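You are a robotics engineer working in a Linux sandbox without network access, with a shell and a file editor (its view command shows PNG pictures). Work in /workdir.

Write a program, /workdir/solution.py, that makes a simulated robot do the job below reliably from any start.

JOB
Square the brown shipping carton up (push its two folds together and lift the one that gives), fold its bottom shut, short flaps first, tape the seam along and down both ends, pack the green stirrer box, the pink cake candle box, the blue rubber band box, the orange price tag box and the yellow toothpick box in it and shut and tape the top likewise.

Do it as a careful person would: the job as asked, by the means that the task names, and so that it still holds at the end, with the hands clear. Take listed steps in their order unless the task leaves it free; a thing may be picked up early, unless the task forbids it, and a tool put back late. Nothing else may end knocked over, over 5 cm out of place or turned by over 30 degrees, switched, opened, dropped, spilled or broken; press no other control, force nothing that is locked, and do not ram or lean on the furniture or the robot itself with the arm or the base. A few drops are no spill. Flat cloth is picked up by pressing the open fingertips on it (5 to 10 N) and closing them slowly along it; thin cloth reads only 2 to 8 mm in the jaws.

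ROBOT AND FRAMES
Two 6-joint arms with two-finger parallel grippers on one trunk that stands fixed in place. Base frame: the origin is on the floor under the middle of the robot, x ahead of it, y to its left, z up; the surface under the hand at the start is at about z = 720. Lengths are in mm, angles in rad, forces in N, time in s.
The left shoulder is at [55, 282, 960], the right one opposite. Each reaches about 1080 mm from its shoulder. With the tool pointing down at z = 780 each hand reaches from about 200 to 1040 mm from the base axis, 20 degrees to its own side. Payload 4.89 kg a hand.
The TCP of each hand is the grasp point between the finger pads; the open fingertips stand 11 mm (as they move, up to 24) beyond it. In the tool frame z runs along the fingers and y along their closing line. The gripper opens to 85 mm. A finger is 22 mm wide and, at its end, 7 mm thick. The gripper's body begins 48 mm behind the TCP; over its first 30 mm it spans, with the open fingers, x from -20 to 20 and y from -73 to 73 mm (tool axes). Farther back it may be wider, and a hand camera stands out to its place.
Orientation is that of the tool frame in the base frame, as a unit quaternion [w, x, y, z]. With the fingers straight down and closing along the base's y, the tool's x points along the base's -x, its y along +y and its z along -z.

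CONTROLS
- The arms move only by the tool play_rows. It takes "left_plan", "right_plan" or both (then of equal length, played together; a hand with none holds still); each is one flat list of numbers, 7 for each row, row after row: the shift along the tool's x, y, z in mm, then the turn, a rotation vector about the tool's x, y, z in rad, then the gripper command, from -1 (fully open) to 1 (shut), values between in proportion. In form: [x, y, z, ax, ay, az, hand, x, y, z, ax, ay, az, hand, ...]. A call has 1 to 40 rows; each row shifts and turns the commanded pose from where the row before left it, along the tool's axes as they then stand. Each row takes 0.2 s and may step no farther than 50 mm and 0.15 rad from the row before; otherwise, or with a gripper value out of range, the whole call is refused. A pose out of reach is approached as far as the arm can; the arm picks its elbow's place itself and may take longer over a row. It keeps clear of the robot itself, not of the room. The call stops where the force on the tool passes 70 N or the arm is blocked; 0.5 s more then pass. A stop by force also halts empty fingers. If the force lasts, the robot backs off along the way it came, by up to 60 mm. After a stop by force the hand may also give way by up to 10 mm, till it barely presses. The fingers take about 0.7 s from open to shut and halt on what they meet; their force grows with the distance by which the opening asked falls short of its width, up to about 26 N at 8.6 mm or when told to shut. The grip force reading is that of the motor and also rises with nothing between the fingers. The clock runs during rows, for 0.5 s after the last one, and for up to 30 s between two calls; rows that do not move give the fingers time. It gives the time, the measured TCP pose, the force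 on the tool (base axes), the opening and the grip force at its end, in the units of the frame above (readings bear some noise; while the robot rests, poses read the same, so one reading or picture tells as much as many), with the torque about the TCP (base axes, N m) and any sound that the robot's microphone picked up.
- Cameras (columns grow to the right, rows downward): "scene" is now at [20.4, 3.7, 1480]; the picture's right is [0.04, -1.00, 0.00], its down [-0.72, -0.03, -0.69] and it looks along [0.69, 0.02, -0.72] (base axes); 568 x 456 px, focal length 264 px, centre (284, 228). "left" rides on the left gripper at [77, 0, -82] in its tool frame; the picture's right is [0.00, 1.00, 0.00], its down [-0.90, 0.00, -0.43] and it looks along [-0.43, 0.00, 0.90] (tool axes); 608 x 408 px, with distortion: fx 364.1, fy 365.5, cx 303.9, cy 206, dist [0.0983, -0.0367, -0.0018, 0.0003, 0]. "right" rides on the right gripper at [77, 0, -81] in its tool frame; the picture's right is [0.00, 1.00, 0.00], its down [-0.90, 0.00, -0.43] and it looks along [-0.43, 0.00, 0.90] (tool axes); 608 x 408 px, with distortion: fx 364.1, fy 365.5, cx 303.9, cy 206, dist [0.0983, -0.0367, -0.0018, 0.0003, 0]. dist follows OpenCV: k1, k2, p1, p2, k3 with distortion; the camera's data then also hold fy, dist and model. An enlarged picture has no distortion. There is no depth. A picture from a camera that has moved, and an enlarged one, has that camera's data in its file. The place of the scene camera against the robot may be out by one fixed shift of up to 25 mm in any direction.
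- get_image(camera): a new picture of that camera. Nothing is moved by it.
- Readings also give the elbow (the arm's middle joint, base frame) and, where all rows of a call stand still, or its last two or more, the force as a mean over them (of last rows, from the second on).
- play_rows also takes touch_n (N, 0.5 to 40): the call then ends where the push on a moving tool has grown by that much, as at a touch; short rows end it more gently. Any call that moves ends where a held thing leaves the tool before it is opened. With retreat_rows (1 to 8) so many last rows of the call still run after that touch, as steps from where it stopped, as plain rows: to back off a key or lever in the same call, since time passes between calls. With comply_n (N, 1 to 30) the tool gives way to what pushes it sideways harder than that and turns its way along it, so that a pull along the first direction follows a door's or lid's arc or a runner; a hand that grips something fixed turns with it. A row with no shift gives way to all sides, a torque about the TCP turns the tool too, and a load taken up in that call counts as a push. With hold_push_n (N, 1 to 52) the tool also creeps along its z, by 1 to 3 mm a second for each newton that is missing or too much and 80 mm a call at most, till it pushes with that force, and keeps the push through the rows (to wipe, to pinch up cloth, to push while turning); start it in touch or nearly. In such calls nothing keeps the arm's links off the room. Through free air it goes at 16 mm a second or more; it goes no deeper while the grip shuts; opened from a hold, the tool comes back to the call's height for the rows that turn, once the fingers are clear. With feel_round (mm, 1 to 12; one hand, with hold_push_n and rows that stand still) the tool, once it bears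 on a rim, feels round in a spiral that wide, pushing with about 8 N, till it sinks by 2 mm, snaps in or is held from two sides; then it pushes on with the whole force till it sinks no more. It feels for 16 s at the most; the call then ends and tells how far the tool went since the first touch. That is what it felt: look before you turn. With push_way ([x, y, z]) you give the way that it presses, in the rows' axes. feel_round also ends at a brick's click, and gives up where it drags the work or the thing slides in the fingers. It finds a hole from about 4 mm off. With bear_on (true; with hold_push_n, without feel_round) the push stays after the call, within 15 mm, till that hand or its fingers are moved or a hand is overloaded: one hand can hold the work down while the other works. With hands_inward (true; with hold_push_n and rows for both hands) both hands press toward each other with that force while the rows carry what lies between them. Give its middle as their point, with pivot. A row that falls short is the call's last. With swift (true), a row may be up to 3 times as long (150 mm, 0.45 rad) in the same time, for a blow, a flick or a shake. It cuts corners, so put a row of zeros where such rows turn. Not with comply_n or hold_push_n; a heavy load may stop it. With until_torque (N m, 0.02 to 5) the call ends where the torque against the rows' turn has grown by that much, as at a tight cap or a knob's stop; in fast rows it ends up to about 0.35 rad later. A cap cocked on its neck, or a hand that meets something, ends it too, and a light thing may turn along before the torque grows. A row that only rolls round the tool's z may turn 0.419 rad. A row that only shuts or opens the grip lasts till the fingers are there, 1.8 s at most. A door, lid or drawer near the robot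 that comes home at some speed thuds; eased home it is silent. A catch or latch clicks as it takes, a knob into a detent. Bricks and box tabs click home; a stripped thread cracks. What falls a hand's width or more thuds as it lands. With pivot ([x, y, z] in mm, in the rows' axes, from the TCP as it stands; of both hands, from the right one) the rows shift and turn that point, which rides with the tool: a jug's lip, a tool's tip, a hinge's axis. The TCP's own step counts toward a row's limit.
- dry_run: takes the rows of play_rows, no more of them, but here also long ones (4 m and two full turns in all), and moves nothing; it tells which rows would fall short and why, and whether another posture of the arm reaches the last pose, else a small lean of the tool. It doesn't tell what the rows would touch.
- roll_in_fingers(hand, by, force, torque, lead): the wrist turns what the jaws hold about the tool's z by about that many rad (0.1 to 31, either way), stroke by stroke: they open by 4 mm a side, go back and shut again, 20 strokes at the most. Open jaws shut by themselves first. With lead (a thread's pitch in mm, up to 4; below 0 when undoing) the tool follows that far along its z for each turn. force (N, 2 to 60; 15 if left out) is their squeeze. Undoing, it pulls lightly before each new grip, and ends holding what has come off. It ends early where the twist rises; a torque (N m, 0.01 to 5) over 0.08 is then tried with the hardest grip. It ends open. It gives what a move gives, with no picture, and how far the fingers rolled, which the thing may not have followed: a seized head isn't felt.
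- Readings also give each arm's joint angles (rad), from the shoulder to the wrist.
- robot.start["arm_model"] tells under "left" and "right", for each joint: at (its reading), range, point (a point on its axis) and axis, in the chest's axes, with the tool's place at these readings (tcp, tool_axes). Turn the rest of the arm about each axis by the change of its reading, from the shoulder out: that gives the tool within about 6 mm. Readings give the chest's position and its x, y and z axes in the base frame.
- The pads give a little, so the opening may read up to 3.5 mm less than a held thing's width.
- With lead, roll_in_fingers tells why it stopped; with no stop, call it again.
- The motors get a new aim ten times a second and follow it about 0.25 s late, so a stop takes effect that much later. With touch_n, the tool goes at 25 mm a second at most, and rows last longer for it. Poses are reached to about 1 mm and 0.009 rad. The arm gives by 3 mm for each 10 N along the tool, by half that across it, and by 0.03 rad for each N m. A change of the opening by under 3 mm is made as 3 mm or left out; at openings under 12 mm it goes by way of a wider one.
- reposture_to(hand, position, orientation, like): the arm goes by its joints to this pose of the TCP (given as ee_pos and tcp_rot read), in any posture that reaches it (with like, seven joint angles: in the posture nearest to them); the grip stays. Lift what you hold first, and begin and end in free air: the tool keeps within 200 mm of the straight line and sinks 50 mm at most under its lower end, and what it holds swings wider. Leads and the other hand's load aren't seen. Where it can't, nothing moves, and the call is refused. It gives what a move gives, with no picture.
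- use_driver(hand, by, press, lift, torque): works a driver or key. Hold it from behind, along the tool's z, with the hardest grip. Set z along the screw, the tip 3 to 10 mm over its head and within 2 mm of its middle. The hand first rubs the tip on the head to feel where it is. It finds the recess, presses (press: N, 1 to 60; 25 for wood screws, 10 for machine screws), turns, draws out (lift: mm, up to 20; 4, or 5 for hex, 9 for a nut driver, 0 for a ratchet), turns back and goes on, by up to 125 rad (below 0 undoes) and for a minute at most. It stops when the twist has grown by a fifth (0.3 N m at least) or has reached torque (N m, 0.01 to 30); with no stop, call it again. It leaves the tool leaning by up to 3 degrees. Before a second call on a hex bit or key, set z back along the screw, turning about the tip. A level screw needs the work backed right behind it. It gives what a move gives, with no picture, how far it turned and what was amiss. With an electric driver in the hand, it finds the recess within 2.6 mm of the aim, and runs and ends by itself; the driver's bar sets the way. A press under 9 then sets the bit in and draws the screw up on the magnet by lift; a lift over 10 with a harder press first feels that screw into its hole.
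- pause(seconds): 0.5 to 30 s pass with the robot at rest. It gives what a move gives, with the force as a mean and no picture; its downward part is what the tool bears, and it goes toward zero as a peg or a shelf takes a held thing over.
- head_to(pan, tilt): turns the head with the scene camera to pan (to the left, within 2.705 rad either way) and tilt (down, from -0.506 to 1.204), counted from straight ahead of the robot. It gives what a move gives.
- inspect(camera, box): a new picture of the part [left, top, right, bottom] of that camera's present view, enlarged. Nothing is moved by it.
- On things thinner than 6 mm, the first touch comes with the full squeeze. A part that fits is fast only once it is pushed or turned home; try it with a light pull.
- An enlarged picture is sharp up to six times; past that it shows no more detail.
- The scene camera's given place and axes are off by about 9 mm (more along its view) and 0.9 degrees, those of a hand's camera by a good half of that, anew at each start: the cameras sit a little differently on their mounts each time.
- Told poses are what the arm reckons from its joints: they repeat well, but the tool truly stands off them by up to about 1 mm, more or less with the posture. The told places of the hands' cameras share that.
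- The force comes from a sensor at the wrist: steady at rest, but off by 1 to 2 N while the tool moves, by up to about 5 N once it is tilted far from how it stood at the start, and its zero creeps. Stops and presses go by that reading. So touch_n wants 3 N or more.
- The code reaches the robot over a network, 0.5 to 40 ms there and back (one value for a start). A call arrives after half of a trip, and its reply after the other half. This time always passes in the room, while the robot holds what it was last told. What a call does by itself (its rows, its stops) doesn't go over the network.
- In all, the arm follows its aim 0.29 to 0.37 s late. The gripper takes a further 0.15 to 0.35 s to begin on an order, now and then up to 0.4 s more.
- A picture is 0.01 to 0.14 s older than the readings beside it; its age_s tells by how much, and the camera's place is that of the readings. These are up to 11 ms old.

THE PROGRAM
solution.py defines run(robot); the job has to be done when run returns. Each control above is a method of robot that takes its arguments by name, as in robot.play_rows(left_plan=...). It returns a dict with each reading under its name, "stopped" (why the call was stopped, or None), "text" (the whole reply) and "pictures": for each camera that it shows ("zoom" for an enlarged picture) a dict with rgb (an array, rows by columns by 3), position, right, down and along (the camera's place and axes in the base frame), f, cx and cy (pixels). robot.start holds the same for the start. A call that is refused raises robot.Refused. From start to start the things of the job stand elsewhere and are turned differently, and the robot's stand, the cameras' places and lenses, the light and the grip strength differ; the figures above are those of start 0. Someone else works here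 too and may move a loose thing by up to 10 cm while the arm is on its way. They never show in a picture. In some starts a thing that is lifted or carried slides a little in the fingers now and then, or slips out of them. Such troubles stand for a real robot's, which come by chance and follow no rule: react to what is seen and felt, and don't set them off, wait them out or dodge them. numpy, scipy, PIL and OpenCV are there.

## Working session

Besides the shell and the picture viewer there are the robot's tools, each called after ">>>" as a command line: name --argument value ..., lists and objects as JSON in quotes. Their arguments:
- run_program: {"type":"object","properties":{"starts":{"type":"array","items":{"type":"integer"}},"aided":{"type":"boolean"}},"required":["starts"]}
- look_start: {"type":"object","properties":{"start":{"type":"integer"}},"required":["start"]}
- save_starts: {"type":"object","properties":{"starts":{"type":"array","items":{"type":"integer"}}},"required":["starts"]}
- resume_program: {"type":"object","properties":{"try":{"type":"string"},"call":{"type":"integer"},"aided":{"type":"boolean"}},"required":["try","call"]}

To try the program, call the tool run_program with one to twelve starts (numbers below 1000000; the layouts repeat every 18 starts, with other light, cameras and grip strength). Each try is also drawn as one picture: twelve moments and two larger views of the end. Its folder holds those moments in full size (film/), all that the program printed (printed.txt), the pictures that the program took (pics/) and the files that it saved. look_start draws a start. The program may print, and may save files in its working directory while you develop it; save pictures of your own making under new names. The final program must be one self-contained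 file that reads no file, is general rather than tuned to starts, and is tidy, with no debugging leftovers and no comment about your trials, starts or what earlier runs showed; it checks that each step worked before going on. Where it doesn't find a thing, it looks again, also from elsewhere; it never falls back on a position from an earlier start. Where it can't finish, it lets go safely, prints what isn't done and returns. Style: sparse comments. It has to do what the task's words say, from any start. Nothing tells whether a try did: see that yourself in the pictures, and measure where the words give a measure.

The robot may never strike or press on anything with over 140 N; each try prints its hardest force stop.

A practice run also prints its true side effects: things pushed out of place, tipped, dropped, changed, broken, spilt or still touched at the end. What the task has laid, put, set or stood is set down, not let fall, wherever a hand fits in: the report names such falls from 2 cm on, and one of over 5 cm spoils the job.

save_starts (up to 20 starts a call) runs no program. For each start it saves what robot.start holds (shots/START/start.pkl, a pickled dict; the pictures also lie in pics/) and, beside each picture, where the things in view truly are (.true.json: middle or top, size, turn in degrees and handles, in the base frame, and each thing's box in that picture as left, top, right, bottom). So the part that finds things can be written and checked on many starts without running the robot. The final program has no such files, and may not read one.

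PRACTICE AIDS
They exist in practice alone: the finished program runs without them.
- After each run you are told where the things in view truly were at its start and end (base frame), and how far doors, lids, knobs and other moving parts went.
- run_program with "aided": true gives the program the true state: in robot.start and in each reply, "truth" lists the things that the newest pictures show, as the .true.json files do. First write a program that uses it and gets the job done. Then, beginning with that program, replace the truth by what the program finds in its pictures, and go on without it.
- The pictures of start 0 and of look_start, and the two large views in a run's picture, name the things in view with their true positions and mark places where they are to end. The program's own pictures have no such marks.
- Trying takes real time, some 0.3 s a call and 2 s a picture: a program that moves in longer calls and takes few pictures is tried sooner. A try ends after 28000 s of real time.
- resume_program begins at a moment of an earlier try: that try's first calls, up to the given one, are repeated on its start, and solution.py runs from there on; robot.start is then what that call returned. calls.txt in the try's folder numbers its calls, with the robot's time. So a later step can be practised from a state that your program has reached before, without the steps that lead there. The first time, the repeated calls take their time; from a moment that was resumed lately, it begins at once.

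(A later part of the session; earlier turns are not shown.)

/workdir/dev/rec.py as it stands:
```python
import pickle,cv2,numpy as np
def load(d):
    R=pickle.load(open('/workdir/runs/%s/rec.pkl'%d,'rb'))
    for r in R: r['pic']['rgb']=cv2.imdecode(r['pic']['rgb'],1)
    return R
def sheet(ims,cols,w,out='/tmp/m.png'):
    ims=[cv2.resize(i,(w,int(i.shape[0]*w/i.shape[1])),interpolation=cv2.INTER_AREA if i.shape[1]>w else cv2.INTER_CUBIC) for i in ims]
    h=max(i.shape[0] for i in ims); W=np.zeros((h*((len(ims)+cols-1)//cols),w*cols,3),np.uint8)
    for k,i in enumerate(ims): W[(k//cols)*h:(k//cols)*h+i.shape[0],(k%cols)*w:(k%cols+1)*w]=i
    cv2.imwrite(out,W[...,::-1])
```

View /tmp/m.png

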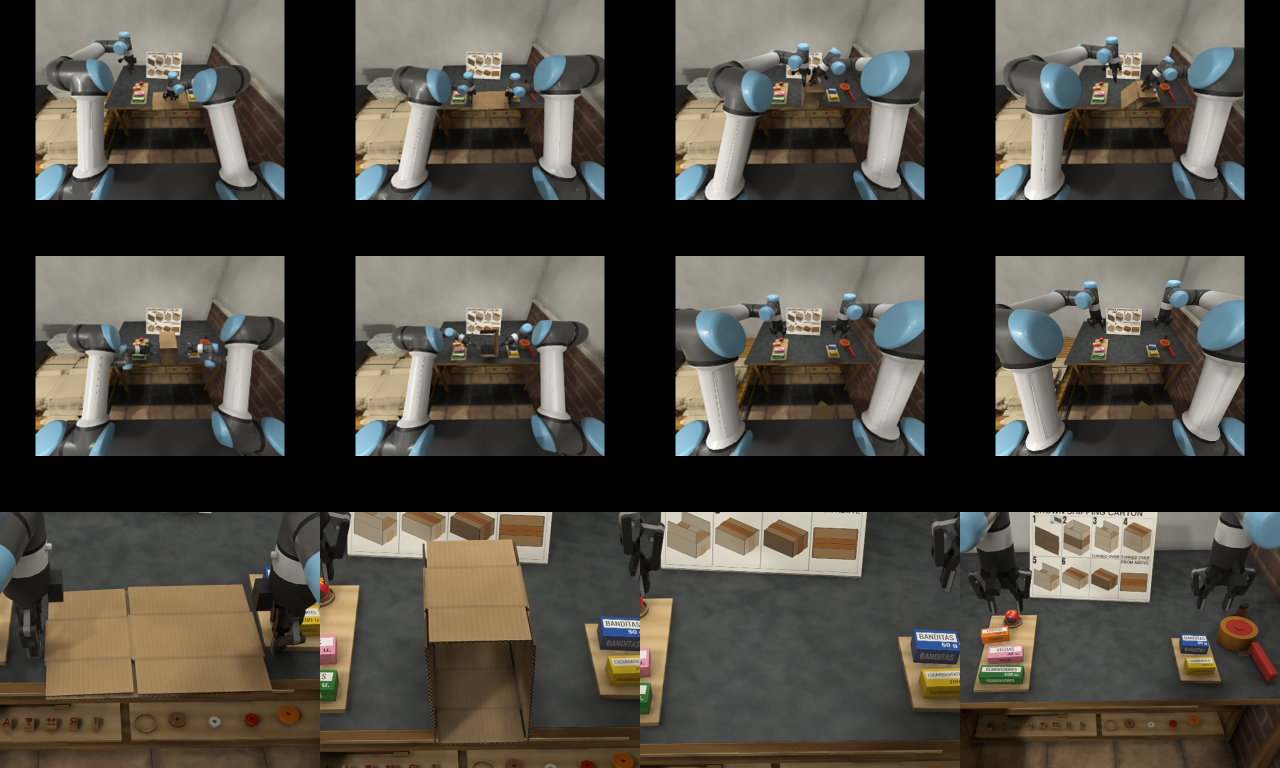

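```bash
cd /workdir; ls dev dev/old; wc -l dev/*.py solution.py; ls runs/036_start1095 runs/036_start1095/pics; cat runs/036_start1095/printed.txt
```

```text
dev:
base.py
build.py
cam.py
check.py
core.py
devlog.py
draw.py
e.py
e_flaps.py
e_flip.py
e_sq.py
eyes.py
fake.py
job.py
kin.py
l.sh
last.sh
main.py
mont.py
off.py
old
rec.py
sight.py
sub.py
tc.py
tcal.py
things.py
truth.py
tt.py
vt.py
x1.py
x2.py
x3.py

dev/old:
aided027.py
check.py
core.py
final_a.py
job.py
main.py
truth.py
    72 dev/base.py
     6 dev/build.py
    32 dev/cam.py
    47 dev/check.py
   173 dev/core.py
    45 dev/devlog.py
     8 dev/draw.py
    37 dev/e.py
   122 dev/e_flaps.py
    95 dev/e_flip.py
    63 dev/e_sq.py
   253 dev/eyes.py
    66 dev/fake.py
   748 dev/job.py
    36 dev/kin.py
    37 dev/main.py
    12 dev/mont.py
     5 dev/off.py
    10 dev/rec.py
   194 dev/sight.py
     2 dev/sub.py
     7 dev/tc.py
    24 dev/tcal.py
    80 dev/things.py
    64 dev/truth.py
    21 dev/tt.py
    15 dev/vt.py
    23 dev/x1.py
     8 dev/x2.py
    41 dev/x3.py
  1404 solution.py
  3750 total
runs/036_start1095:
calls.txt
film
film.png
pics
printed.txt
solution.py

runs/036_start1095/pics:
000_left.json
000_left.png
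000_right.json
000_right.png
000_scene.json
000_scene.png
003_scene.json
003_scene.png
005_zoom.json
005_zoom.png
006_zoom.json
006_zoom.png
007_zoom.json
007_zoom.png
011_left.json
011_left.png
012_right.json
012_right.png
015_left.json
015_left.png
016_right.json
016_right.png
020_left.json
020_left.png
021_right.json
021_right.png
024_zoom.json
024_zoom.png
025_zoom.json
025_zoom.png
026_zoom.json
026_zoom.png
029_left.json
029_left.png
031_right.json
031_right.png
034_left.json
034_left.png
035_right.json
035_right.png
039_left.json
039_left.png
040_right.json
040_right.png
043_zoom.json
043_zoom.png
044_zoom.json
044_zoom.png
045_zoom.json
045_zoom.png
048_left.json
048_left.png
049_right.json
049_right.png
053_left.json
053_left.png
054_right.json
054_right.png
058_left.json
058_left.png
059_right.json
059_right.png
Stopped: the goods boards and the table edge were not found. Not done: find the things, square the carton up, stand it bottom up, shut the bottom, tape the bottom, turn it over, pack the goods, shut the top, tape the top.
```

```bash
cd /workdir; cat dev/core.py dev/sight.py
```

```text
"""Squares up a shipping carton, tapes its bottom, packs five boxes in it, and shuts and tapes its top.

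Lengths are in mm and angles in degrees. Things are found by fitting their known shapes to the edges in the pictures.
"""
import re
from itertools import product

import cv2
import numpy as np
from scipy.optimize import least_squares
from scipy.spatial import ConvexHull
from scipy.spatial.transform import Rotation

HANDS = ('left', 'right')
SIDE = {'left': 1, 'right': -1}
DOWN = np.diag([-1., 1., -1.])
OPEN, SHUT = 85., 0.


class Trouble(Exception):
    pass


def V(*a):
    return np.array(a, float)


def Rx(deg):
    return Rotation.from_euler('x', deg, degrees=True).as_matrix()


def Ry(deg):
    return Rotation.from_euler('y', deg, degrees=True).as_matrix()


def Rz(deg):
    return Rotation.from_euler('z', deg, degrees=True).as_matrix()


def sin(deg):
    return np.sin(np.radians(deg))


def cos(deg):
    return np.cos(np.radians(deg))


def wrap(deg, period=180):
    return (deg + period / 2) % period - period / 2


UP, CAMERA = V(0, 0, 1), V(77, 0, -82)


def reach(gap):
    """How far the fingertips stand beyond the TCP at this opening."""
    return 23.7 - 57.15 * (0.9936 - np.sqrt(1 - (gap / 114.3 - 0.113) ** 2))


def tip_at(point, R, gap, x=0., y=0.):
    """The pose that puts the point (x, y) of the fingertips' plane on the given point."""
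    return point - R @ V(x, y, reach(gap)), R, gap


def flat_side(hand, lean=0.):
    """Fingers down, closing along x, camera outward, leaning outward."""
    return Rx(-SIDE[hand] * lean) @ Rz(-90 * SIDE[hand]) @ DOWN


def looking_at(point, R, distance):
    """The pose with these axes whose camera looks at the point."""
    return point - R @ (CAMERA + distance * V(-0.43, 0, 0.9)), R


def shifted(pose, by):
    return (pose[0] + by,) + tuple(pose[1:])


class Arms:
    """Straight-line moves of both hands. A pose is (position, axes, opening)."""

    def __init__(self, robot):
        self.robot, self.now, self.row = robot, robot.start, 0
        self.aim = {h: self.pose(h) + (min(self.gap(h), OPEN),) for h in HANDS}

    def pose(self, hand):
        w, x, y, z = self.now[hand + '_tcp_rot']
        return V(*self.now[hand + '_ee_pos']), Rotation.from_quat([x, y, z, w]).as_matrix()

    def force(self, hand):
        return V(*self.now[hand + '_contact_force'])

    def moment(self, hand):
        return V(*self.now[hand + '_moment'])

    def gap(self, hand):
        return self.now[hand + '_finger_gap']

    def holds(self, hand):
        return self.aim[hand][2] == SHUT and self.gap(hand) > 10

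    def lag(self, hand):
        return self.pose(hand)[0] - self.aim[hand][0]

    def rest(self, seconds=0.5):
        self.now = self.robot.pause(seconds=seconds)

    def play(self, paths, **options):
        """Plays one pose a row; returns why it stopped, or None."""
        count, first = len(next(iter(paths.values()))), 0
        while first < count:
            plans, last = {}, min(count, first + 40)
            for hand, path in paths.items():
                (p, R, _), rows = self.aim[hand], []
                for p1, R1, gap in path[first:last]:
                    rows += [*R.T @ (p1 - p), *Rotation.from_matrix(R.T @ R1).as_rotvec(), 1 - 2 * gap / OPEN]
                    p, R = p1, R1
                plans[hand + '_plan'] = [round(float(v), 5) for v in rows]
                self.aim[hand] = path[last - 1]
            self.now = self.robot.play_rows(**plans, **options)
            why = self.now['stopped']
            if why:
                row = re.search(r'row (\d+)', why)
                self.row = first + (int(row.group(1)) if row else 1) - 1
                for hand in HANDS:
                    gap = paths[hand][min(self.row, count - 1)][2] if hand in paths else self.aim[hand][2]
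                    self.aim[hand] = self.pose(hand) + (gap,)
                return why
            first = last

    def rows(self, ways, step, turn):
        at = {h: self.aim[h] for h in ways}
        paths = {h: [] for h in ways}
        for i in range(max(map(len, ways.values()))):
            goal = {h: (tuple(w[min(i, len(w) - 1)]) + at[h][len(w[min(i, len(w) - 1)]):]) for h, w in ways.items()}
            spin = {h: Rotation.from_matrix(at[h][1].T @ goal[h][1]).as_rotvec() for h in ways}
            n = max(max(np.linalg.norm(goal[h][0] - at[h][0]) / step, np.linalg.norm(spin[h]) / turn) for h in ways)
            n = max(1, int(np.ceil(n)))
            for h in ways:
                paths[h] += [(at[h][0] + (goal[h][0] - at[h][0]) * k / n,
                              at[h][1] @ Rotation.from_rotvec(spin[h] * k / n).as_matrix(), goal[h][2])
                             for k in range(1, n + 1)]
            at = goal
        return paths

    def move(self, left=None, right=None, step=45., turn=0.14, touch=None):
        """Goes through the poses (a short tuple keeps the rest). With touch, returns whether it touched."""
        ways = {h: w if isinstance(w, list) else [w] for h, w in zip(HANDS, (left, right)) if w is not None}
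        paths = self.rows(ways, step, turn)
        for _ in range(6):
            why = self.play(paths, **({'touch_n': touch} if touch else {}))
            if not why:
                break
            if 'left the tool' in why:
                paths = self.rows({h: path[self.row:] or path[-1:] for h, path in paths.items()}, 48, 0.145)
            elif touch and 'as much as was asked' in why:
                return True
            else:
                raise Trouble(why)
        for hand in ways:
            if np.linalg.norm(self.lag(hand)) > 25:
                self.aim[hand] = self.pose(hand) + self.aim[hand][2:]
                raise Trouble('the %s hand fell short of its aim' % hand)
        return False

    def go(self, hand, way, **options):
        return self.move(**{hand: way}, **options)

    def by(self, hand, shift):
        return (self.aim[hand][0] + shift,)

    def grip(self, hand, gap):
        self.play({hand: [self.aim[hand][:2] + (gap,)]})


# ---------------------------------------------------------------- pictures

class View:
    """A picture, its camera, and the correction (mm, mrad) of that camera's mount."""

    def __init__(self, picture, fix):
        self.picture, self.fix = picture, fix
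        rgb = np.float32(picture['rgb']) / 255
        self.lab, self.hsv = cv2.cvtColor(rgb, cv2.COLOR_RGB2Lab), cv2.cvtColor(rgb, cv2.COLOR_RGB2HSV)
        self.size = V(*rgb.shape[1::-1])
        self.focal, self.centre = V(picture['f'], picture.get('fy', picture['f'])), V(picture['cx'], picture['cy']) - 0.5
        self.lens = V(*picture['dist']) if picture.get('dist') is not None else np.zeros(5)
        self.told = np.array([picture[k] for k in ('right', 'down', 'along')], float).T

    @property
    def eye(self):
        return self.picture['position'] + self.told @ self.fix[:3]

    @property
    def axes(self):
        return self.told @ Rotation.from_rotvec(self.fix[3:] / 1000).as_matrix()

    def project(self, points):
        x, y, z = np.moveaxis((points - self.eye) @ self.axes, -1, 0)
        x, y = x / np.maximum(z, 1), y / np.maximum(z, 1)
        k1, k2, p1, p2, k3 = self.lens
        r2 = np.minimum(x * x + y * y, 1.5)
        k = 1 + r2 * (k1 + r2 * (k2 + r2 * k3))
        bent = x * k + 2 * p1 * x * y + p2 * (r2 + 2 * x * x), y * k + p1 * (r2 + 2 * y * y) + 2 * p2 * x * y
        return np.stack(bent, -1) * self.focal + self.centre

    def rays(self, pixels):
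        flat = cv2.undistortPoints(((pixels - self.centre) / self.focal).reshape(-1, 1, 2), np.eye(3), self.lens)[:, 0]
        return np.c_[flat, np.ones(len(flat))] @ self.axes.T

    def back(self, pixels, level, axis=2):
        rays = self.rays(pixels)
        return self.eye + rays * ((level - self.eye[axis]) / rays[:, axis])[:, None]

    def inside(self, pixels, margin=2):
        return np.all((pixels > margin) & (pixels < self.size - 1 - margin), -1)

    def scale(self, point):
        """Pixels to the millimetre."""
        return self.focal[0] / ((point - self.eye) @ self.axes[:, 2])

    def mask(self, colour, glare=0.):
        hue, spread, saturation, value = COLOURS[colour]
        h, s, v = np.moveaxis(self.hsv, -1, 0)
        return np.uint8((abs(wrap(h - hue, 360)) < spread) & (s > saturation * (1 - glare)) & (v > value))

    def sample(self, image, pixels):
        grid = np.float32(pixels).reshape(len(pixels), -1, 2)
        return cv2.remap(image, grid, None, cv2.INTER_LINEAR).reshape(pixels.shape[:-1] + image.shape[2:])

    def share(self, mask, points):
        return self.sample(np.float32(mask), self.project(points)[None]).mean()

    def blobs(self, colour, z, least):
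        """Pixels of each patch of this colour that covers at least so many square millimetres at height z."""
        mask = cv2.morphologyEx(self.mask(colour), cv2.MORPH_OPEN, np.ones((2, 2), np.uint8))
        _, labels, stats, middles = cv2.connectedComponentsWithStats(cv2.dilate(mask, np.ones((5, 5), np.uint8)))
        found = []
        for i in np.argsort(-stats[:, 4]):
            if i and stats[i, 4] > 40 and self.rays(middles[i])[0, 2] < -0.1:
                pixels = np.argwhere((labels == i) & (mask > 0))[:, ::-1] - 0.5
                if len(pixels) > least * self.scale(self.back(middles[i], z)[0]) ** 2:
                    found.append(pixels)
        return found


# A shape is a list of blocks, each (middle, axes, half size).

def block(middle, axes, size):
    return middle, axes, V(*size) / 2


def corners(shape):
    signs = np.array(np.meshgrid(*[(-1, 1)] * 3)).reshape(3, -1).T
    return np.vstack([middle + (signs * half) @ axes.T for middle, axes, half in shape])


def hidden(points, eye, shape):
    covered = np.zeros(len(points), bool)
    for middle, axes, half in shape:
        start, way = np.linalg.solve(axes, (points - middle).T).T, np.linalg.solve(axes, (eye - points).T).T
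        ends = (V(-1, 1)[:, None, None] * np.maximum(half - 0.3, 0) - start) / (way + 1e-9)
        covered |= np.maximum(ends.min(0).max(1), 0) < ends.max(0).min(1)
    return covered


class Outline:
    """Points on the edges of a shape as one view shows them."""

    def __init__(self, view, shape, spacing=5.):
        self.view, rows = view, []
        for i, (middle, axes, half) in enumerate(shape):
            eye = np.linalg.solve(axes, view.eye - middle)
            for k in np.flatnonzero(half > 10):
                a, b = (k + 1) % 3, (k + 2) % 3
                for sa, sb in ((1, 1), (1, -1), (-1, 1), (-1, -1)):
                    facing = [s * eye[j] > half[j] for s, j in ((sa, a), (sb, b)) if half.all() or not half[j]]
                    if any(facing):
                        t = np.linspace(-1, 1, int(2 * half[k] / spacing) + 2)[1:-1]
                        row = np.zeros((len(t), 5))
                        row[:, k], row[:, a], row[:, b], row[:, 3], row[:, 4] = t, sa, sb, i, k
                        rows.append(row)
        rows = np.vstack(rows)
        self.local, self.block = rows[:, :3], rows[:, 3].astype(int)
        points = self.points(shape)
        self.pixels = view.project(points)
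        along = view.project(points + np.array([s[1].T for s in shape])[self.block, rows[:, 4].astype(int)]) - self.pixels
        self.across = along[:, ::-1] * V(1, -1) / (np.linalg.norm(along, axis=1, keepdims=True) + 1e-9)
        self.scale = view.scale(shape[0][0])
        self.keep(view.inside(self.pixels) & ~hidden(points, view.eye, shape))

    def keep(self, which):
        self.local, self.block = self.local[which], self.block[which]
        self.pixels, self.across = self.pixels[which], self.across[which]

    def points(self, shape):
        middles, axes, halves = (np.array(part)[self.block] for part in zip(*shape))
        return middles + np.einsum('nij,nj->ni', axes, self.local * halves)

    def steps(self, pixels, reach):
        """How sharply the colour changes across the edges, at half pixels to either side of these places."""
        offsets = np.arange(-reach - 1, reach + 1.1, 0.5)
        grid = pixels[:, None, None] + offsets[:, None, None] * self.across[:, None, None]
        grid = grid + V(-2, -1, 0, 1, 2)[:, None] * (self.across[:, ::-1] * V(1, -1))[:, None, None]
        colour = self.view.sample(self.view.lab, grid).mean(2)
        return offsets[2:-2], np.linalg.norm(colour[:, 4:] - colour[:, :-4], axis=2)

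    def snap(self, reach):
        """Moves the points onto the picture's edges within reach (mm) and drops those that find none."""
        self.asked = len(self.pixels)
        if not self.asked:
            return self
        reach = max(1.5, round(reach * self.scale))
        offsets, steps = self.steps(self.pixels, reach + 1)
        peaks = (steps[:, 1:-1] >= steps[:, :-2]) & (steps[:, 1:-1] > steps[:, 2:])
        worth = peaks * np.minimum(steps[:, 1:-1], 25) * np.exp(-0.5 * (offsets[1:-1] / reach) ** 2)
        best, n = worth.argmax(1) + 1, np.arange(len(steps))
        before, at, after = steps[n, best - 1], steps[n, best], steps[n, best + 1]
        shift = offsets[best] + 0.25 * (after - before) / np.maximum(2 * at - before - after, 1e-3)
        self.pixels = self.pixels + shift[:, None] * self.across
        self.keep(worth.max(1) > 3)
        return self

    def misses(self, shape):
        return np.sum((self.view.project(self.points(shape)) - self.pixels) * self.across, 1)

    def found(self, shape):
        return np.sum(abs(self.misses(shape)) < max(1, 1.2 * self.scale))


def search(model, x, views, span, turn, step=3.):
    """Tries the model (x, y, yaw, ...) on a grid of places and turns; returns where its edges show best."""
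    x, best = V(*x), (-1, x)
    shifts = np.array(np.meshgrid(*[np.arange(-s, s + 0.1, step) for s in np.broadcast_to(span, 2)])).reshape(2, -1).T
    maps = []
    for view in views:
        soft = cv2.GaussianBlur(view.lab, (0, 0), max(0.8, 0.4 * step * view.scale(model(x)[0][0])))
        du, dv = cv2.Sobel(soft, -1, 1, 0), cv2.Sobel(soft, -1, 0, 1)
        sharp = np.array([np.linalg.norm(du * cos(t) + dv * sin(t), axis=2) for t in range(0, 180, 15)])
        maps.append(np.tanh(sharp / 20) - np.tanh(np.roll(sharp, 6, 0) / 20) / 2)
    for yaw in np.linspace(-turn, turn, int(turn / 1.5) * 2 + 1):
        trial = x + np.r_[0, 0, yaw, np.zeros(len(x) - 3)]
        shape, score = model(trial), np.zeros(len(shifts))
        for view, sharp in zip(views, maps):
            line = Outline(view, shape, 10.)
            way = np.int32(np.round(np.degrees(np.arctan2(*line.across.T[::-1])) / 15)) % 12
            pixels = view.project(line.points(shape) + np.c_[shifts, np.zeros(len(shifts))][:, None])
            u, v = np.moveaxis(np.int32(np.clip(pixels + 0.5, 0, view.size - 1)), -1, 0)
            score += (sharp[way, v, u] * view.inside(pixels)).sum(1)
        trial[:2] += shifts[score.argmax()]
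        best = max(best, (score.max(), trial), key=lambda b: b[0])
    return best[1]


def solve(misses, x, prior, spread):
    residual = lambda p: np.r_[misses(prior + p * spread), p]
    return prior + spread * least_squares(residual, (x - prior) / spread, loss='soft_l1', f_scale=0.5, max_nfev=25).x


def fit(model, x, spread, views, reaches=(4, 3, 2, 1.5)):
    """Draws the model onto the pictures' edges; returns its figures and the share of its edges that were found."""
    prior = x = V(*x)
    for reach in reaches:
        lines = [Outline(view, model(x)).snap(reach) for view in views]
        misses = lambda p: np.concatenate([line.misses(shape) for shape in [model(p)] for line in lines])
        x = solve(misses, x, prior, V(*spread))
    return x, sum(line.found(model(x)) for line in lines) / max(20, sum(line.asked for line in lines))
```

```bash
cd /workdir; cat dev/things.py dev/eyes.py; cat dev/vt.py dev/tcal.py dev/build.py
```

```text
# ---------------------------------------------------------------- the things of the job

TABLE = 720.

# The carton: half length and width to the middle of the card, which is 2 * SKIN thick.
HALF_X, HALF_Y, SKIN, FLAP = 106.75, 71.75, 1.75, 70.
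SHORT_HINGE, LONG_HINGE = 47., 51.  # from the middle of the walls
OPEN_END, SHUT_END, END_WALL = LONG_HINGE + FLAP, LONG_HINGE + SKIN, HALF_X + SKIN
SHORT_FLAP, LONG_FLAP = 134., 204.

GOODS = {'green': (118, 45, 30), 'pink': (100, 50, 26), 'blue': (75, 52, 34),
         'orange': (82, 40, 28), 'yellow': (75, 42, 30)}
BOARDS, BOARD_TOP = {'left': (330, 150), 'right': (180, 110)}, TABLE + 12

# The gun's frame: x along the handle toward the roller, z up as it lies.
HANDLE, HUB, ROLLER, ROLLER_R = V(-86, -18, 0), V(37.5, 11.5, 27), V(141.5, -49, 0), 12.
GUN_MIDDLE, HANDLE_GAP = TABLE + 29, 22.
GUN_GRIP, GUN_AXES = V(-50, -18, 2), Ry(-45) @ DOWN

# hue, its spread, least saturation, least value
COLOURS = {'wood': (38, 14, 0.22, 0.35), 'rim': (30, 16, 0.35, 0.12), 'tape': (32, 9, 0.6, 0.12), 'red': (2, 12, 0.55, 0.22),
           'green': (128, 38, 0.19, 0.12), 'pink': (338, 24, 0.17, 0.2), 'blue': (221, 12, 0.3, 0.14),
           'orange': (23, 8, 0.56, 0.25), 'yellow': (50, 11, 0.6, 0.18)}


class Frame:
    def __init__(self, origin, yaw, pitch=0., roll=0.):
        self.o, self.yaw, self.pitch, self.R = V(*origin), yaw, pitch, Rz(yaw) @ Ry(pitch) @ Rx(roll)

    def __call__(self, x, y, z=0.):
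        return self.o + self.R @ V(x, y, z)

    def local(self, point):
        return (point - self.o) @ self.R

    def near(self, other, distance, turn):
        return np.linalg.norm((self.o - other.o)[:2]) < distance and abs(wrap(self.yaw - other.yaw)) < turn


# A model makes a shape of its figures, which begin with x, y and yaw.

def board_model(hand):
    return lambda x: [block(V(x[0], x[1], (TABLE + BOARD_TOP) / 2 + sum(x[3:])), Rz(x[2]), (*BOARDS[hand], BOARD_TOP - TABLE))]


def flat_model(x):
    """The two upper panels of the folded carton, which gapes a little."""
    at = Frame((x[0], x[1], TABLE), x[2])
    return [block(at(0, -70, 12.5), at.R, (2 * OPEN_END, LONG_FLAP, 0)),
            block(at(0, 105, 9.7), at.R @ Rx(-2.3), (2 * (SHORT_HINGE + FLAP), SHORT_FLAP, 0))]


def lying_model(far_end):
    """The carton on an end wall, open toward the robot. Further figure: its skew."""
    def model(x):
        axes = Rz(x[2]) @ np.array([[1, 0, 0], [0, 1, sin(x[3])], [0, 0, cos(x[3])]])
        middle = V(x[0], x[1], TABLE + END_WALL) + axes @ V((far_end - OPEN_END + 2) / 2, 0, 0)
        return [block(middle, axes, (far_end + OPEN_END - 2, 2 * (HALF_Y + SKIN), 2 * END_WALL))]
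    return model


def standing_model(lower_end):
    """Further figures: its skew and, unless it is shut, the inward angles of the left and the right flap."""
    def model(x):
        o, R = V(x[0], x[1], TABLE + lower_end), Rz(x[2]) @ np.array([[1, -sin(x[3]), 0], [0, cos(x[3]), 0], [0, 0, 1]])
        low, high, width = 4 - lower_end, SHORT_HINGE + SKIN, 2 * (HALF_Y + SKIN)
        shape = [block(o + UP * (low + high) / 2, R, (2 * END_WALL, width, high - low))]
        for s, angle in zip((1, -1), x[4:]):
            flap = R @ Rx(s * angle)
            shape += [block(o + R @ V(0, s * HALF_Y, LONG_HINGE) + flap[:, 2] * FLAP / 2, flap, (LONG_FLAP, 2 * SKIN, FLAP)),
                      block(o + R @ V(s * HALF_X, 0, SHORT_HINGE + FLAP / 2), R, (2 * SKIN, SHORT_FLAP, FLAP))]
        return shape if len(x) > 4 else shape + [block(o + UP * LONG_HINGE, R, (LONG_FLAP, width, 2 * SKIN))]
    return model


def goods_model(size):
    """Further figures: z, pitch and roll."""
    return lambda x: [block(V(x[0], x[1], x[3]), Rz(x[2]) @ Ry(x[4]) @ Rx(x[5]), size)]


# ---------------------------------------------------------------- finding things

def grid(xs, ys, zs):
    return np.stack(np.meshgrid(xs, ys, zs, indexing='ij'), -1).reshape(-1, 3)


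def extent(view, pixels, z):
    """Middle, yaw, length and width of a patch that lies at height z."""
    (x, y), (a, b), angle = cv2.minAreaRect(np.float32(view.back(pixels, z)[:, :2]))
    return V(x, y, z), wrap(angle + 90 * (b > a)), max(a, b), min(a, b)


class Map:
    """The table from above, as one view shows it."""
    CELL = 4.

    def __init__(self, view, z):
        self.view = view
        xs, ys = np.arange(420, 1200, self.CELL), np.arange(-760, 560, self.CELL)
        self.places = np.dstack(np.meshgrid(xs, ys, [z], indexing='ij'))

    def cover(self, *colours):
        return self.view.sample(np.float32(np.max([self.view.mask(c) for c in colours], 0)), self.view.project(self.places))

    def beyond(self, x, size, places=None):
        offsets = (self.places[..., :2] if places is None else places) - x[:2]
        return np.max(abs(offsets @ Rz(x[2])[:2, :2]) - V(*size) / 2, -1)

    def rectangle(self, cover, size, turn):
        """The x, y and yaw of the rectangle that suits the cover best."""
        n = int(np.hypot(*size) / 2 / self.CELL) + 6
        offsets, best = np.moveaxis(np.mgrid[-n:n + 1, -n:n + 1], 0, -1) * self.CELL, (-1, None)
        for yaw in range(-turn, turn + 1, 3):
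            out = self.beyond(V(0, 0, yaw), size, offsets)
            body, rim, ring = out < 0, (out < 0) & (out > -16), (out > 0) & (out < 12)
            kernel = np.float32(body / body.sum() + rim / rim.sum() - ring / ring.sum())
            score = cv2.filter2D(cover, -1, kernel, borderType=cv2.BORDER_CONSTANT)
            if score.max() > best[0]:
                best = score.max(), V(*self.places.reshape(-1, 3)[score.argmax(), :2], yaw)
        return best[1]


class Eyes:
    """Each finder returns None where the pictures do not bear it out."""

    def __init__(self, robot, arms):
        self.robot, self.arms = robot, arms
        self.fix = {camera: np.zeros(6) for camera in ('scene',) + HANDS}
        self.seen_boards = None
        robot.head_to(pan=0., tilt=0.8)
        arms.rest()
        self.whole = View(robot.get_image(camera='scene')['pictures']['scene'], self.fix['scene'])

    def forget(self):
        for fix in self.fix.values():
            fix[:] = 0

    def hands(self, *hands):
        self.arms.rest()
        return [View(self.robot.get_image(camera=h)['pictures'][h], self.fix[h]) for h in hands]

    def scene(self, shape, margin):
        """An enlarged picture of the shape and its surroundings."""
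        pixels = self.whole.project(corners([(middle, axes, half + margin) for middle, axes, half in shape]))
        box = np.clip([pixels.min(0), pixels.max(0)], 0, self.whole.size).ravel()
        return View(self.robot.inspect(camera='scene', box=[int(v) for v in box])['pictures']['zoom'], self.fix['scene'])

    def table(self):
        return self.scene([block(V(800, -130, TABLE), np.eye(3), (520, 1040, 0))], 10)

    def boards(self, view):
        """Rough places of the goods boards, one on either side of the flat carton."""
        above, size = Map(view, BOARD_TOP - 3), (2 * OPEN_END, 350)
        flat = above.rectangle(above.cover('wood'), size, 45)
        cover = above.cover('wood', *GOODS) * (above.beyond(flat, size) > 3)
        beside = lambda hand: abs(above.places[..., 1] - flat[1] - SIDE[hand] * 320) < 200
        return {h: above.rectangle(np.float32(cover * beside(h)), BOARDS[h], 24) for h in HANDS}

    def calibrate(self, sightings, rough):
        """Corrects the three cameras so that all (hand, view) pairs agree on that hand's board; returns the boards."""
        def shapes(x):
            for i, fix in enumerate(self.fix.values()):
                fix[:] = x[6 + 6 * i:12 + 6 * i]
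            return {h: board_model(h)(x[3 * i:3 * i + 3]) for i, h in enumerate(HANDS)}

        def misses(x):
            shape = shapes(x)
            return np.concatenate([line.misses(shape[h]) for h, line in lines])

        prior = x = np.r_[rough['left'], rough['right'], np.zeros(18)]
        spread = np.r_[[50, 50, 10] * 2, 15, 15, 20, [12] * 3, ([4, 4, 7] + [7] * 3) * 2]
        lines = []
        for hand, view in sightings:
            model = board_model(hand)
            seen, share = max((fit(model, search(model, (*rough[hand], z), [view], 54, 5), (15, 15, 3, 10), [view])
                               for z in (-20, -7, 7, 20)), key=lambda found: found[1] - (abs(found[0][3]) > 45))
            log('board', hand, seen, share)
            if share > 0.55 and abs(seen[3]) < 45:
                lines.append((hand, Outline(view, model(seen)).snap(2)))
        if len(lines) < len(sightings) - 1:
            return None
        for _ in range(3):
            x = solve(misses, x, prior, spread)
            shape = shapes(x)
            lines = [(h, Outline(view, shape[h]).snap(1.5)) for h, view in sightings]
        log('calibrated', x, V(*[100 * line.found(shape[h]) / line.asked for h, line in lines]))
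        if all(line.found(shape[h]) > 0.5 * line.asked for h, line in lines) and np.all(abs(x - prior) < 6 * spread):
            self.seen_boards = {h: Frame((*x[3 * i:3 * i + 2], BOARD_TOP), x[3 * i + 2]) for i, h in enumerate(HANDS)}
            return self.seen_boards

    def floor(self, point):
        on_board = any(np.all(2 * abs(board.local(point)[:2]) < BOARDS[h]) for h, board in self.seen_boards.items())
        return BOARD_TOP if on_board else TABLE

    def front_edge(self, view, behind):
        """Where the table's wooden rim lies, this side of the given x."""
        above = Map(view, TABLE)
        xs, ys = above.places[:, 0, 0], above.places[0, :, 1]
        rim = (above.cover('rim')[:, abs(ys + 130) < 400].mean(1) > 0.75) & (xs < behind)
        return xs[rim].max() + Map.CELL / 2 if rim.any() else None

    def flat(self, *hands):
        near = hands and self.hands(*hands)
        above = Map(near[0] if near else self.table(), TABLE + 10)
        x = above.rectangle(above.cover('wood'), (2 * OPEN_END, 350), 45)
        views = near or [self.scene(flat_model(x), 50)]
        x, share = fit(flat_model, search(flat_model, x, views, (72, 30), 6), (5, 5, 3), views)
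        log('flat', x, share)
        if share > 0.4:
            return Frame((x[0], x[1], TABLE), x[2])

    def carton(self, model, guess, more, hands=()):
        """The carton's figures; more holds first guesses of those after the yaw."""
        start = V(*guess.o[:2], guess.yaw, *more)
        near = hands and self.hands(*hands)
        for span, turn, step in ((27, 9, 3.), (120, 30, 6.)):
            views = near or [self.scene(model(start), span)]
            x = search(model, start, views, span, turn, step)
            x, share = fit(model, x, (6, 6, 3, 5, 8, 8)[:len(x)], views, reaches=(6, 4, 3, 2, 1.5))
            log('carton', x, share)
            if share > (0.28 if hands else 0.48):
                return x

    def goods_at(self, name, size, x, views, span, turn):
        """Fits a box near x; returns how well it shows, and its figures."""
        model = goods_model(size)
        x = search(model, x, views, span, turn, 2.)
        x, share = fit(model, x, (5, 5, 5, 0.3, 0.7, 0.1), views, reaches=(3, 3, 2, 1.5))
        middle, axes, half = model(x)[0]
        top = middle + (grid(np.linspace(-0.9, 0.9, 15), np.linspace(-0.85, 0.85, 9), [1]) * half) @ axes.T
        coloured = max(view.share(view.mask(name, glare), top) * (1 - glare / 2) for view in views for glare in (0, 0.55))
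        label = max(view.share(np.uint8((view.hsv[..., 1] < 0.25) & (view.hsv[..., 2] > 0.45)), top) for view in views)
        return share * min(1, coloured / 0.16) * min(1, coloured + label + 0.3) * (1 if label > 0.1 else 0.75), x

    def goods_near(self, name, thing, size, view):
        worth, x = self.goods_at(name, size, (*thing.o[:2], thing.yaw, thing.o[2], thing.pitch, 0), [view], 16, 12)
        log(name, 'near', x, worth)
        if worth > 0.65:
            return Frame((x[0], x[1], x[3]), x[2], x[4]), size
        return self.goods(name, [view], [thing.o[2] - size[2] / 2], size != GOODS[name])

    def goods(self, name, views, levels=(BOARD_TOP, TABLE), fallen=False, enough=0.55):
        """Looks for a box that rests at one of these levels; returns its frame and its size in that frame."""
        a, b, c = GOODS[name]
        best = enough, None, None
        for size, level in product(((a, b, c), (a, c, b), (b, c, a))[:3 if fallen else 1], levels):
            tried = []
            for middle, yaw, length, width in (extent(view, pixels, level + 0.75 * size[2])
                                               for view in views for pixels in view.blobs(name, level + size[2], 300)[:3]):
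                if 0.5 * size[0] < length < a + 55 and all(np.linalg.norm(middle - t) > 20 for t in tried) and best[0] < 0.88:
                    tried.append(middle)
                    for turn in (0, 90)[:2 if width > 0.7 * length else 1]:
                        start = *middle[:2], yaw + turn, level + size[2] / 2, 0, 0
                        worth, x = self.goods_at(name, size, start, views, 18, 36)
                        worth -= 0.05 * (size[1] != b) + 0.13 * (level in (TABLE, BOARD_TOP) and level != self.floor(middle))
                        log(name, size, x, worth)
                        best = max(best, (worth, x, size), key=lambda found: found[0])
        _, x, size = best
        return size and (Frame((x[0], x[1], x[3]), x[2], x[4]), size)

    def room(self, thing, size, view):
        """Where along the box the fingers keep farthest off its neighbours."""
        taken = cv2.morphologyEx(np.max([view.mask(c) for c in (*GOODS, 'red')], 0), cv2.MORPH_CLOSE, np.ones((9, 9), np.uint8))
        beside, most = size[1] / 2 + np.arange(8, 25, 4), min(size[0] / 2 - 16, 68 - size[0] / 2)
        fingers = lambda x: thing.o + grid(x + np.arange(-14, 15, 4), np.r_[beside, -beside], [size[2] / 2 - 6]) @ thing.R.T
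        return min(np.linspace(-most, most, 7), key=lambda x: view.share(taken, fingers(x)) + 0.001 * abs(x))

    def held(self, name, size, hand, usual):
        """Where a held box sits: its middle in the tool's axes, and how far it is turned between the fingers."""
        view, = self.hands(hand)
        p, R = self.arms.pose(hand)
        mask = cv2.medianBlur(view.mask(name), 7)
        patches = [c for c in cv2.findContours(mask, cv2.RETR_EXTERNAL, cv2.CHAIN_APPROX_NONE)[0]
                   if cv2.contourArea(c) > 500 and abs(c[..., 0].mean() - view.centre[0]) < 90]
        hull = cv2.convexHull(np.vstack(patches))[:, 0] if patches else np.zeros((1, 2))
        sides = zip(hull, np.roll(hull, 1, 0))
        rim = np.vstack([np.linspace(a, b, int(np.linalg.norm(b - a) / 8) + 1, False) for a, b in sides])
        rim = rim[view.inside(rim, 4)]
        if len(rim) < 30:
            return usual
        rim = view.rays(rim) @ view.axes

        def misses(x):
            points = (corners([block(p + R @ x[:3], R @ Ry(x[3]), size)]) - view.eye) @ view.axes
            return (rim @ ConvexHull(points[:, :2] / points[:, 2:]).equations.T).max(1) * view.focal[0] / 3

        x = solve(misses, usual, usual, V(4, 1, 3, 3))
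        log('held', usual, x - usual, np.median(abs(misses(x))), np.mean(abs(misses(x)) < 1))
        return x * V(1, 0, 1, 1) if np.mean(abs(misses(x)) < 1) > 0.7 else usual

    def gun(self, view):
        """By its red handle and the red hub of its roll."""
        patches = view.blobs('red', GUN_MIDDLE, 1200)
        handles = [e for e in (extent(view, p, GUN_MIDDLE) for p in patches) if 110 < e[2] < 185 and e[3] < 65]
        hubs = [e for e in (extent(view, p, GUN_MIDDLE + HUB[2]) for p in patches) if 55 < e[3] and e[2] < 85]
        for handle, along, _, _ in handles:
            for hub, _, _, _ in hubs:
                seen, known = (hub - handle)[:2], (HUB - HANDLE)[:2]
                yaw = wrap(np.degrees(np.arctan2(*seen[::-1]) - np.arctan2(*known[::-1])), 360)
                if abs(np.linalg.norm(seen) - np.linalg.norm(known)) < 14 and abs(wrap(yaw - along)) < 10:
                    return Frame((hub + handle - Rz(yaw) @ (HUB + HANDLE)) / 2, yaw)

    def roller(self, place, axes):
        """How far the held gun's roller is from this place, along the gun's x and z."""
        view = self.scene([block(place, axes, (0, 0, 0))], 95)
        axis = axes[:, 2]
        toward = view.eye - place - axis * ((view.eye - place) @ axis)
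        toward /= np.linalg.norm(toward)
        down = np.cross(axis, toward) * np.sign(np.cross(axis, toward) @ axes[:, 0])
        rows, columns = np.arange(-50, 50.1, 0.5), np.arange(-92, 92.1, 0.5)
        points = place + 0.8 * ROLLER_R * toward + rows[:, None, None] * down + columns[:, None] * axis
        cover = view.sample(np.float32(view.mask('tape')), view.project(points))
        t, s = np.mgrid[-20:20.1:0.5, -32:32.1:0.5]
        band = (t < ROLLER_R) & (abs(s) < 24)
        zones = (band & (t > -8), 1), ((t > ROLLER_R) & (abs(s) < 24), -0.5), ((abs(t - 2) < 10) & (abs(s) > 24), -0.5)
        score = cv2.filter2D(cover, -1, np.float32(sum(zone * weight / zone.sum() for zone, weight in zones)))[40:-40, 64:-64]
        row, column = np.unravel_index(score.argmax(), score.shape)
        log('roller', rows[40 + row] / (down @ axes[:, 0]), columns[64 + column], score.max())
        if score.max() > 0.6:
            return V(rows[40 + row] / (down @ axes[:, 0]), columns[64 + column])

    def taped(self, view, box, xs, zs):
        """Whether the seam is redder than the card on both sides of it, at each of these places (z from the top)."""
        red, _, blue = np.moveaxis(np.float32(view.picture['rgb']) + 4, -1, 0)
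        ys = np.arange(-60, 61, 2)
        places = np.array([box.o + grid([x], ys, [SHUT_END + z]) @ box.R.T for x, z in product(xs, zs)])
        redness = view.sample(np.log(red / blue), view.project(places))
        zone = lambda middle, half: np.median(redness[:, abs(ys - middle) < half], 1)
        lead = max((zone(y, 16) - np.maximum(zone(y - 38, 9), zone(y + 38, 9)) for y in range(-12, 13, 4)), key=np.mean)
        log('tape', '%.2f %.2f' % (np.median(lead), lead.min()))
        return lead > 0.12
# offline vision harness
import sys,pickle,time,json,glob
exec(''.join(open('/workdir/dev/%s.py'%f).read() for f in ('core','sight','things','eyes','job')))
exec(open('/workdir/dev/rec.py').read())
np.set_printoptions(precision=1,suppress=True,linewidth=200)
def log(*a): print('   ',*[('%.2f'%v if isinstance(v,(float,np.floating)) else v) for v in a])
def draw(view,shape,s=2):
    im=cv2.resize(view.picture['rgb'],None,fx=s,fy=s,interpolation=cv2.INTER_CUBIC)
    for p in Outline(view,shape).pixels: cv2.circle(im,tuple(int(v) for v in np.round((p+.5)*s-.5)),1,(0,255,255),-1)
    return im
def crop(view,im,shape,m=25,s=2):
    uv=view.project(corners(shape))*s; a=np.maximum(uv.min(0)-m,0).astype(int); b=(uv.max(0)+m).astype(int)
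    return im[a[1]:b[1],a[0]:b[0]]
def tr(r,n): return [t for t in r['truth'] if n in t['name']]
E0=Eyes.__new__(Eyes)
exec(open('/workdir/dev/vt.py').read())
def truths(R):
    T={}
    for r in R[:10]:
        for t in r['truth']: T[t['name']]=t
    return T
def cal(d,show=False):
    global log
    R=load(d)[:12]; T=truths(R); E=Eyes.__new__(Eyes); E.fix={c:np.zeros(6) for c in ('scene',)+HANDS}
    VW=lambda i:View(R[i]['pic'],E.fix[R[i]['cam']])
    lg=log
    if not show: log=lambda *a:0
    rough=E.boards(VW(1)); B=E.calibrate([(HANDS[i%2],VW(i)) for i in range(2,10)],rough)
    out=[]
    if B:
        for h,n in zip(HANDS,('long','short')):
            t=T.get(n+' goods board')
            if t: out.append('%s %s %.1f'%(h[0],(B[h].o-t['centre'])[:2],wrap(B[h].yaw-t['yaw']-90)))
        for n in ('green','pink','blue','yellow'):
            t=[t for k,t in T.items() if k.startswith(n) and 'box' in k][0]
            w,x=E.goods_at(n,GOODS[n],(*t['centre'][:2],t['yaw'],t['centre'][2],0,0),[VW(2 if n in('green','pink') else 3)],10,6)
            out.append('%s %s'%(n[0],x[:2]-t['centre'][:2]))
    log=lg; print(d[4:],' '.join(out),E.fix['scene'])
    return E
# build.py dev [extra.py] | final
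import sys,re
src=''.join(open('/workdir/dev/%s.py'%f).read() for f in ('core','sight','things','eyes','job'))
if sys.argv[1]=='dev': src+=''.join(open(f).read() for f in ['/workdir/dev/devlog.py']+sys.argv[2:])
else: src=re.sub(r'^ *log\(.*\n','',src,flags=re.M)
compile(src,'solution.py','exec'); open('/workdir/solution.py','w').write(src); print(len(src.splitlines()),'lines')
```

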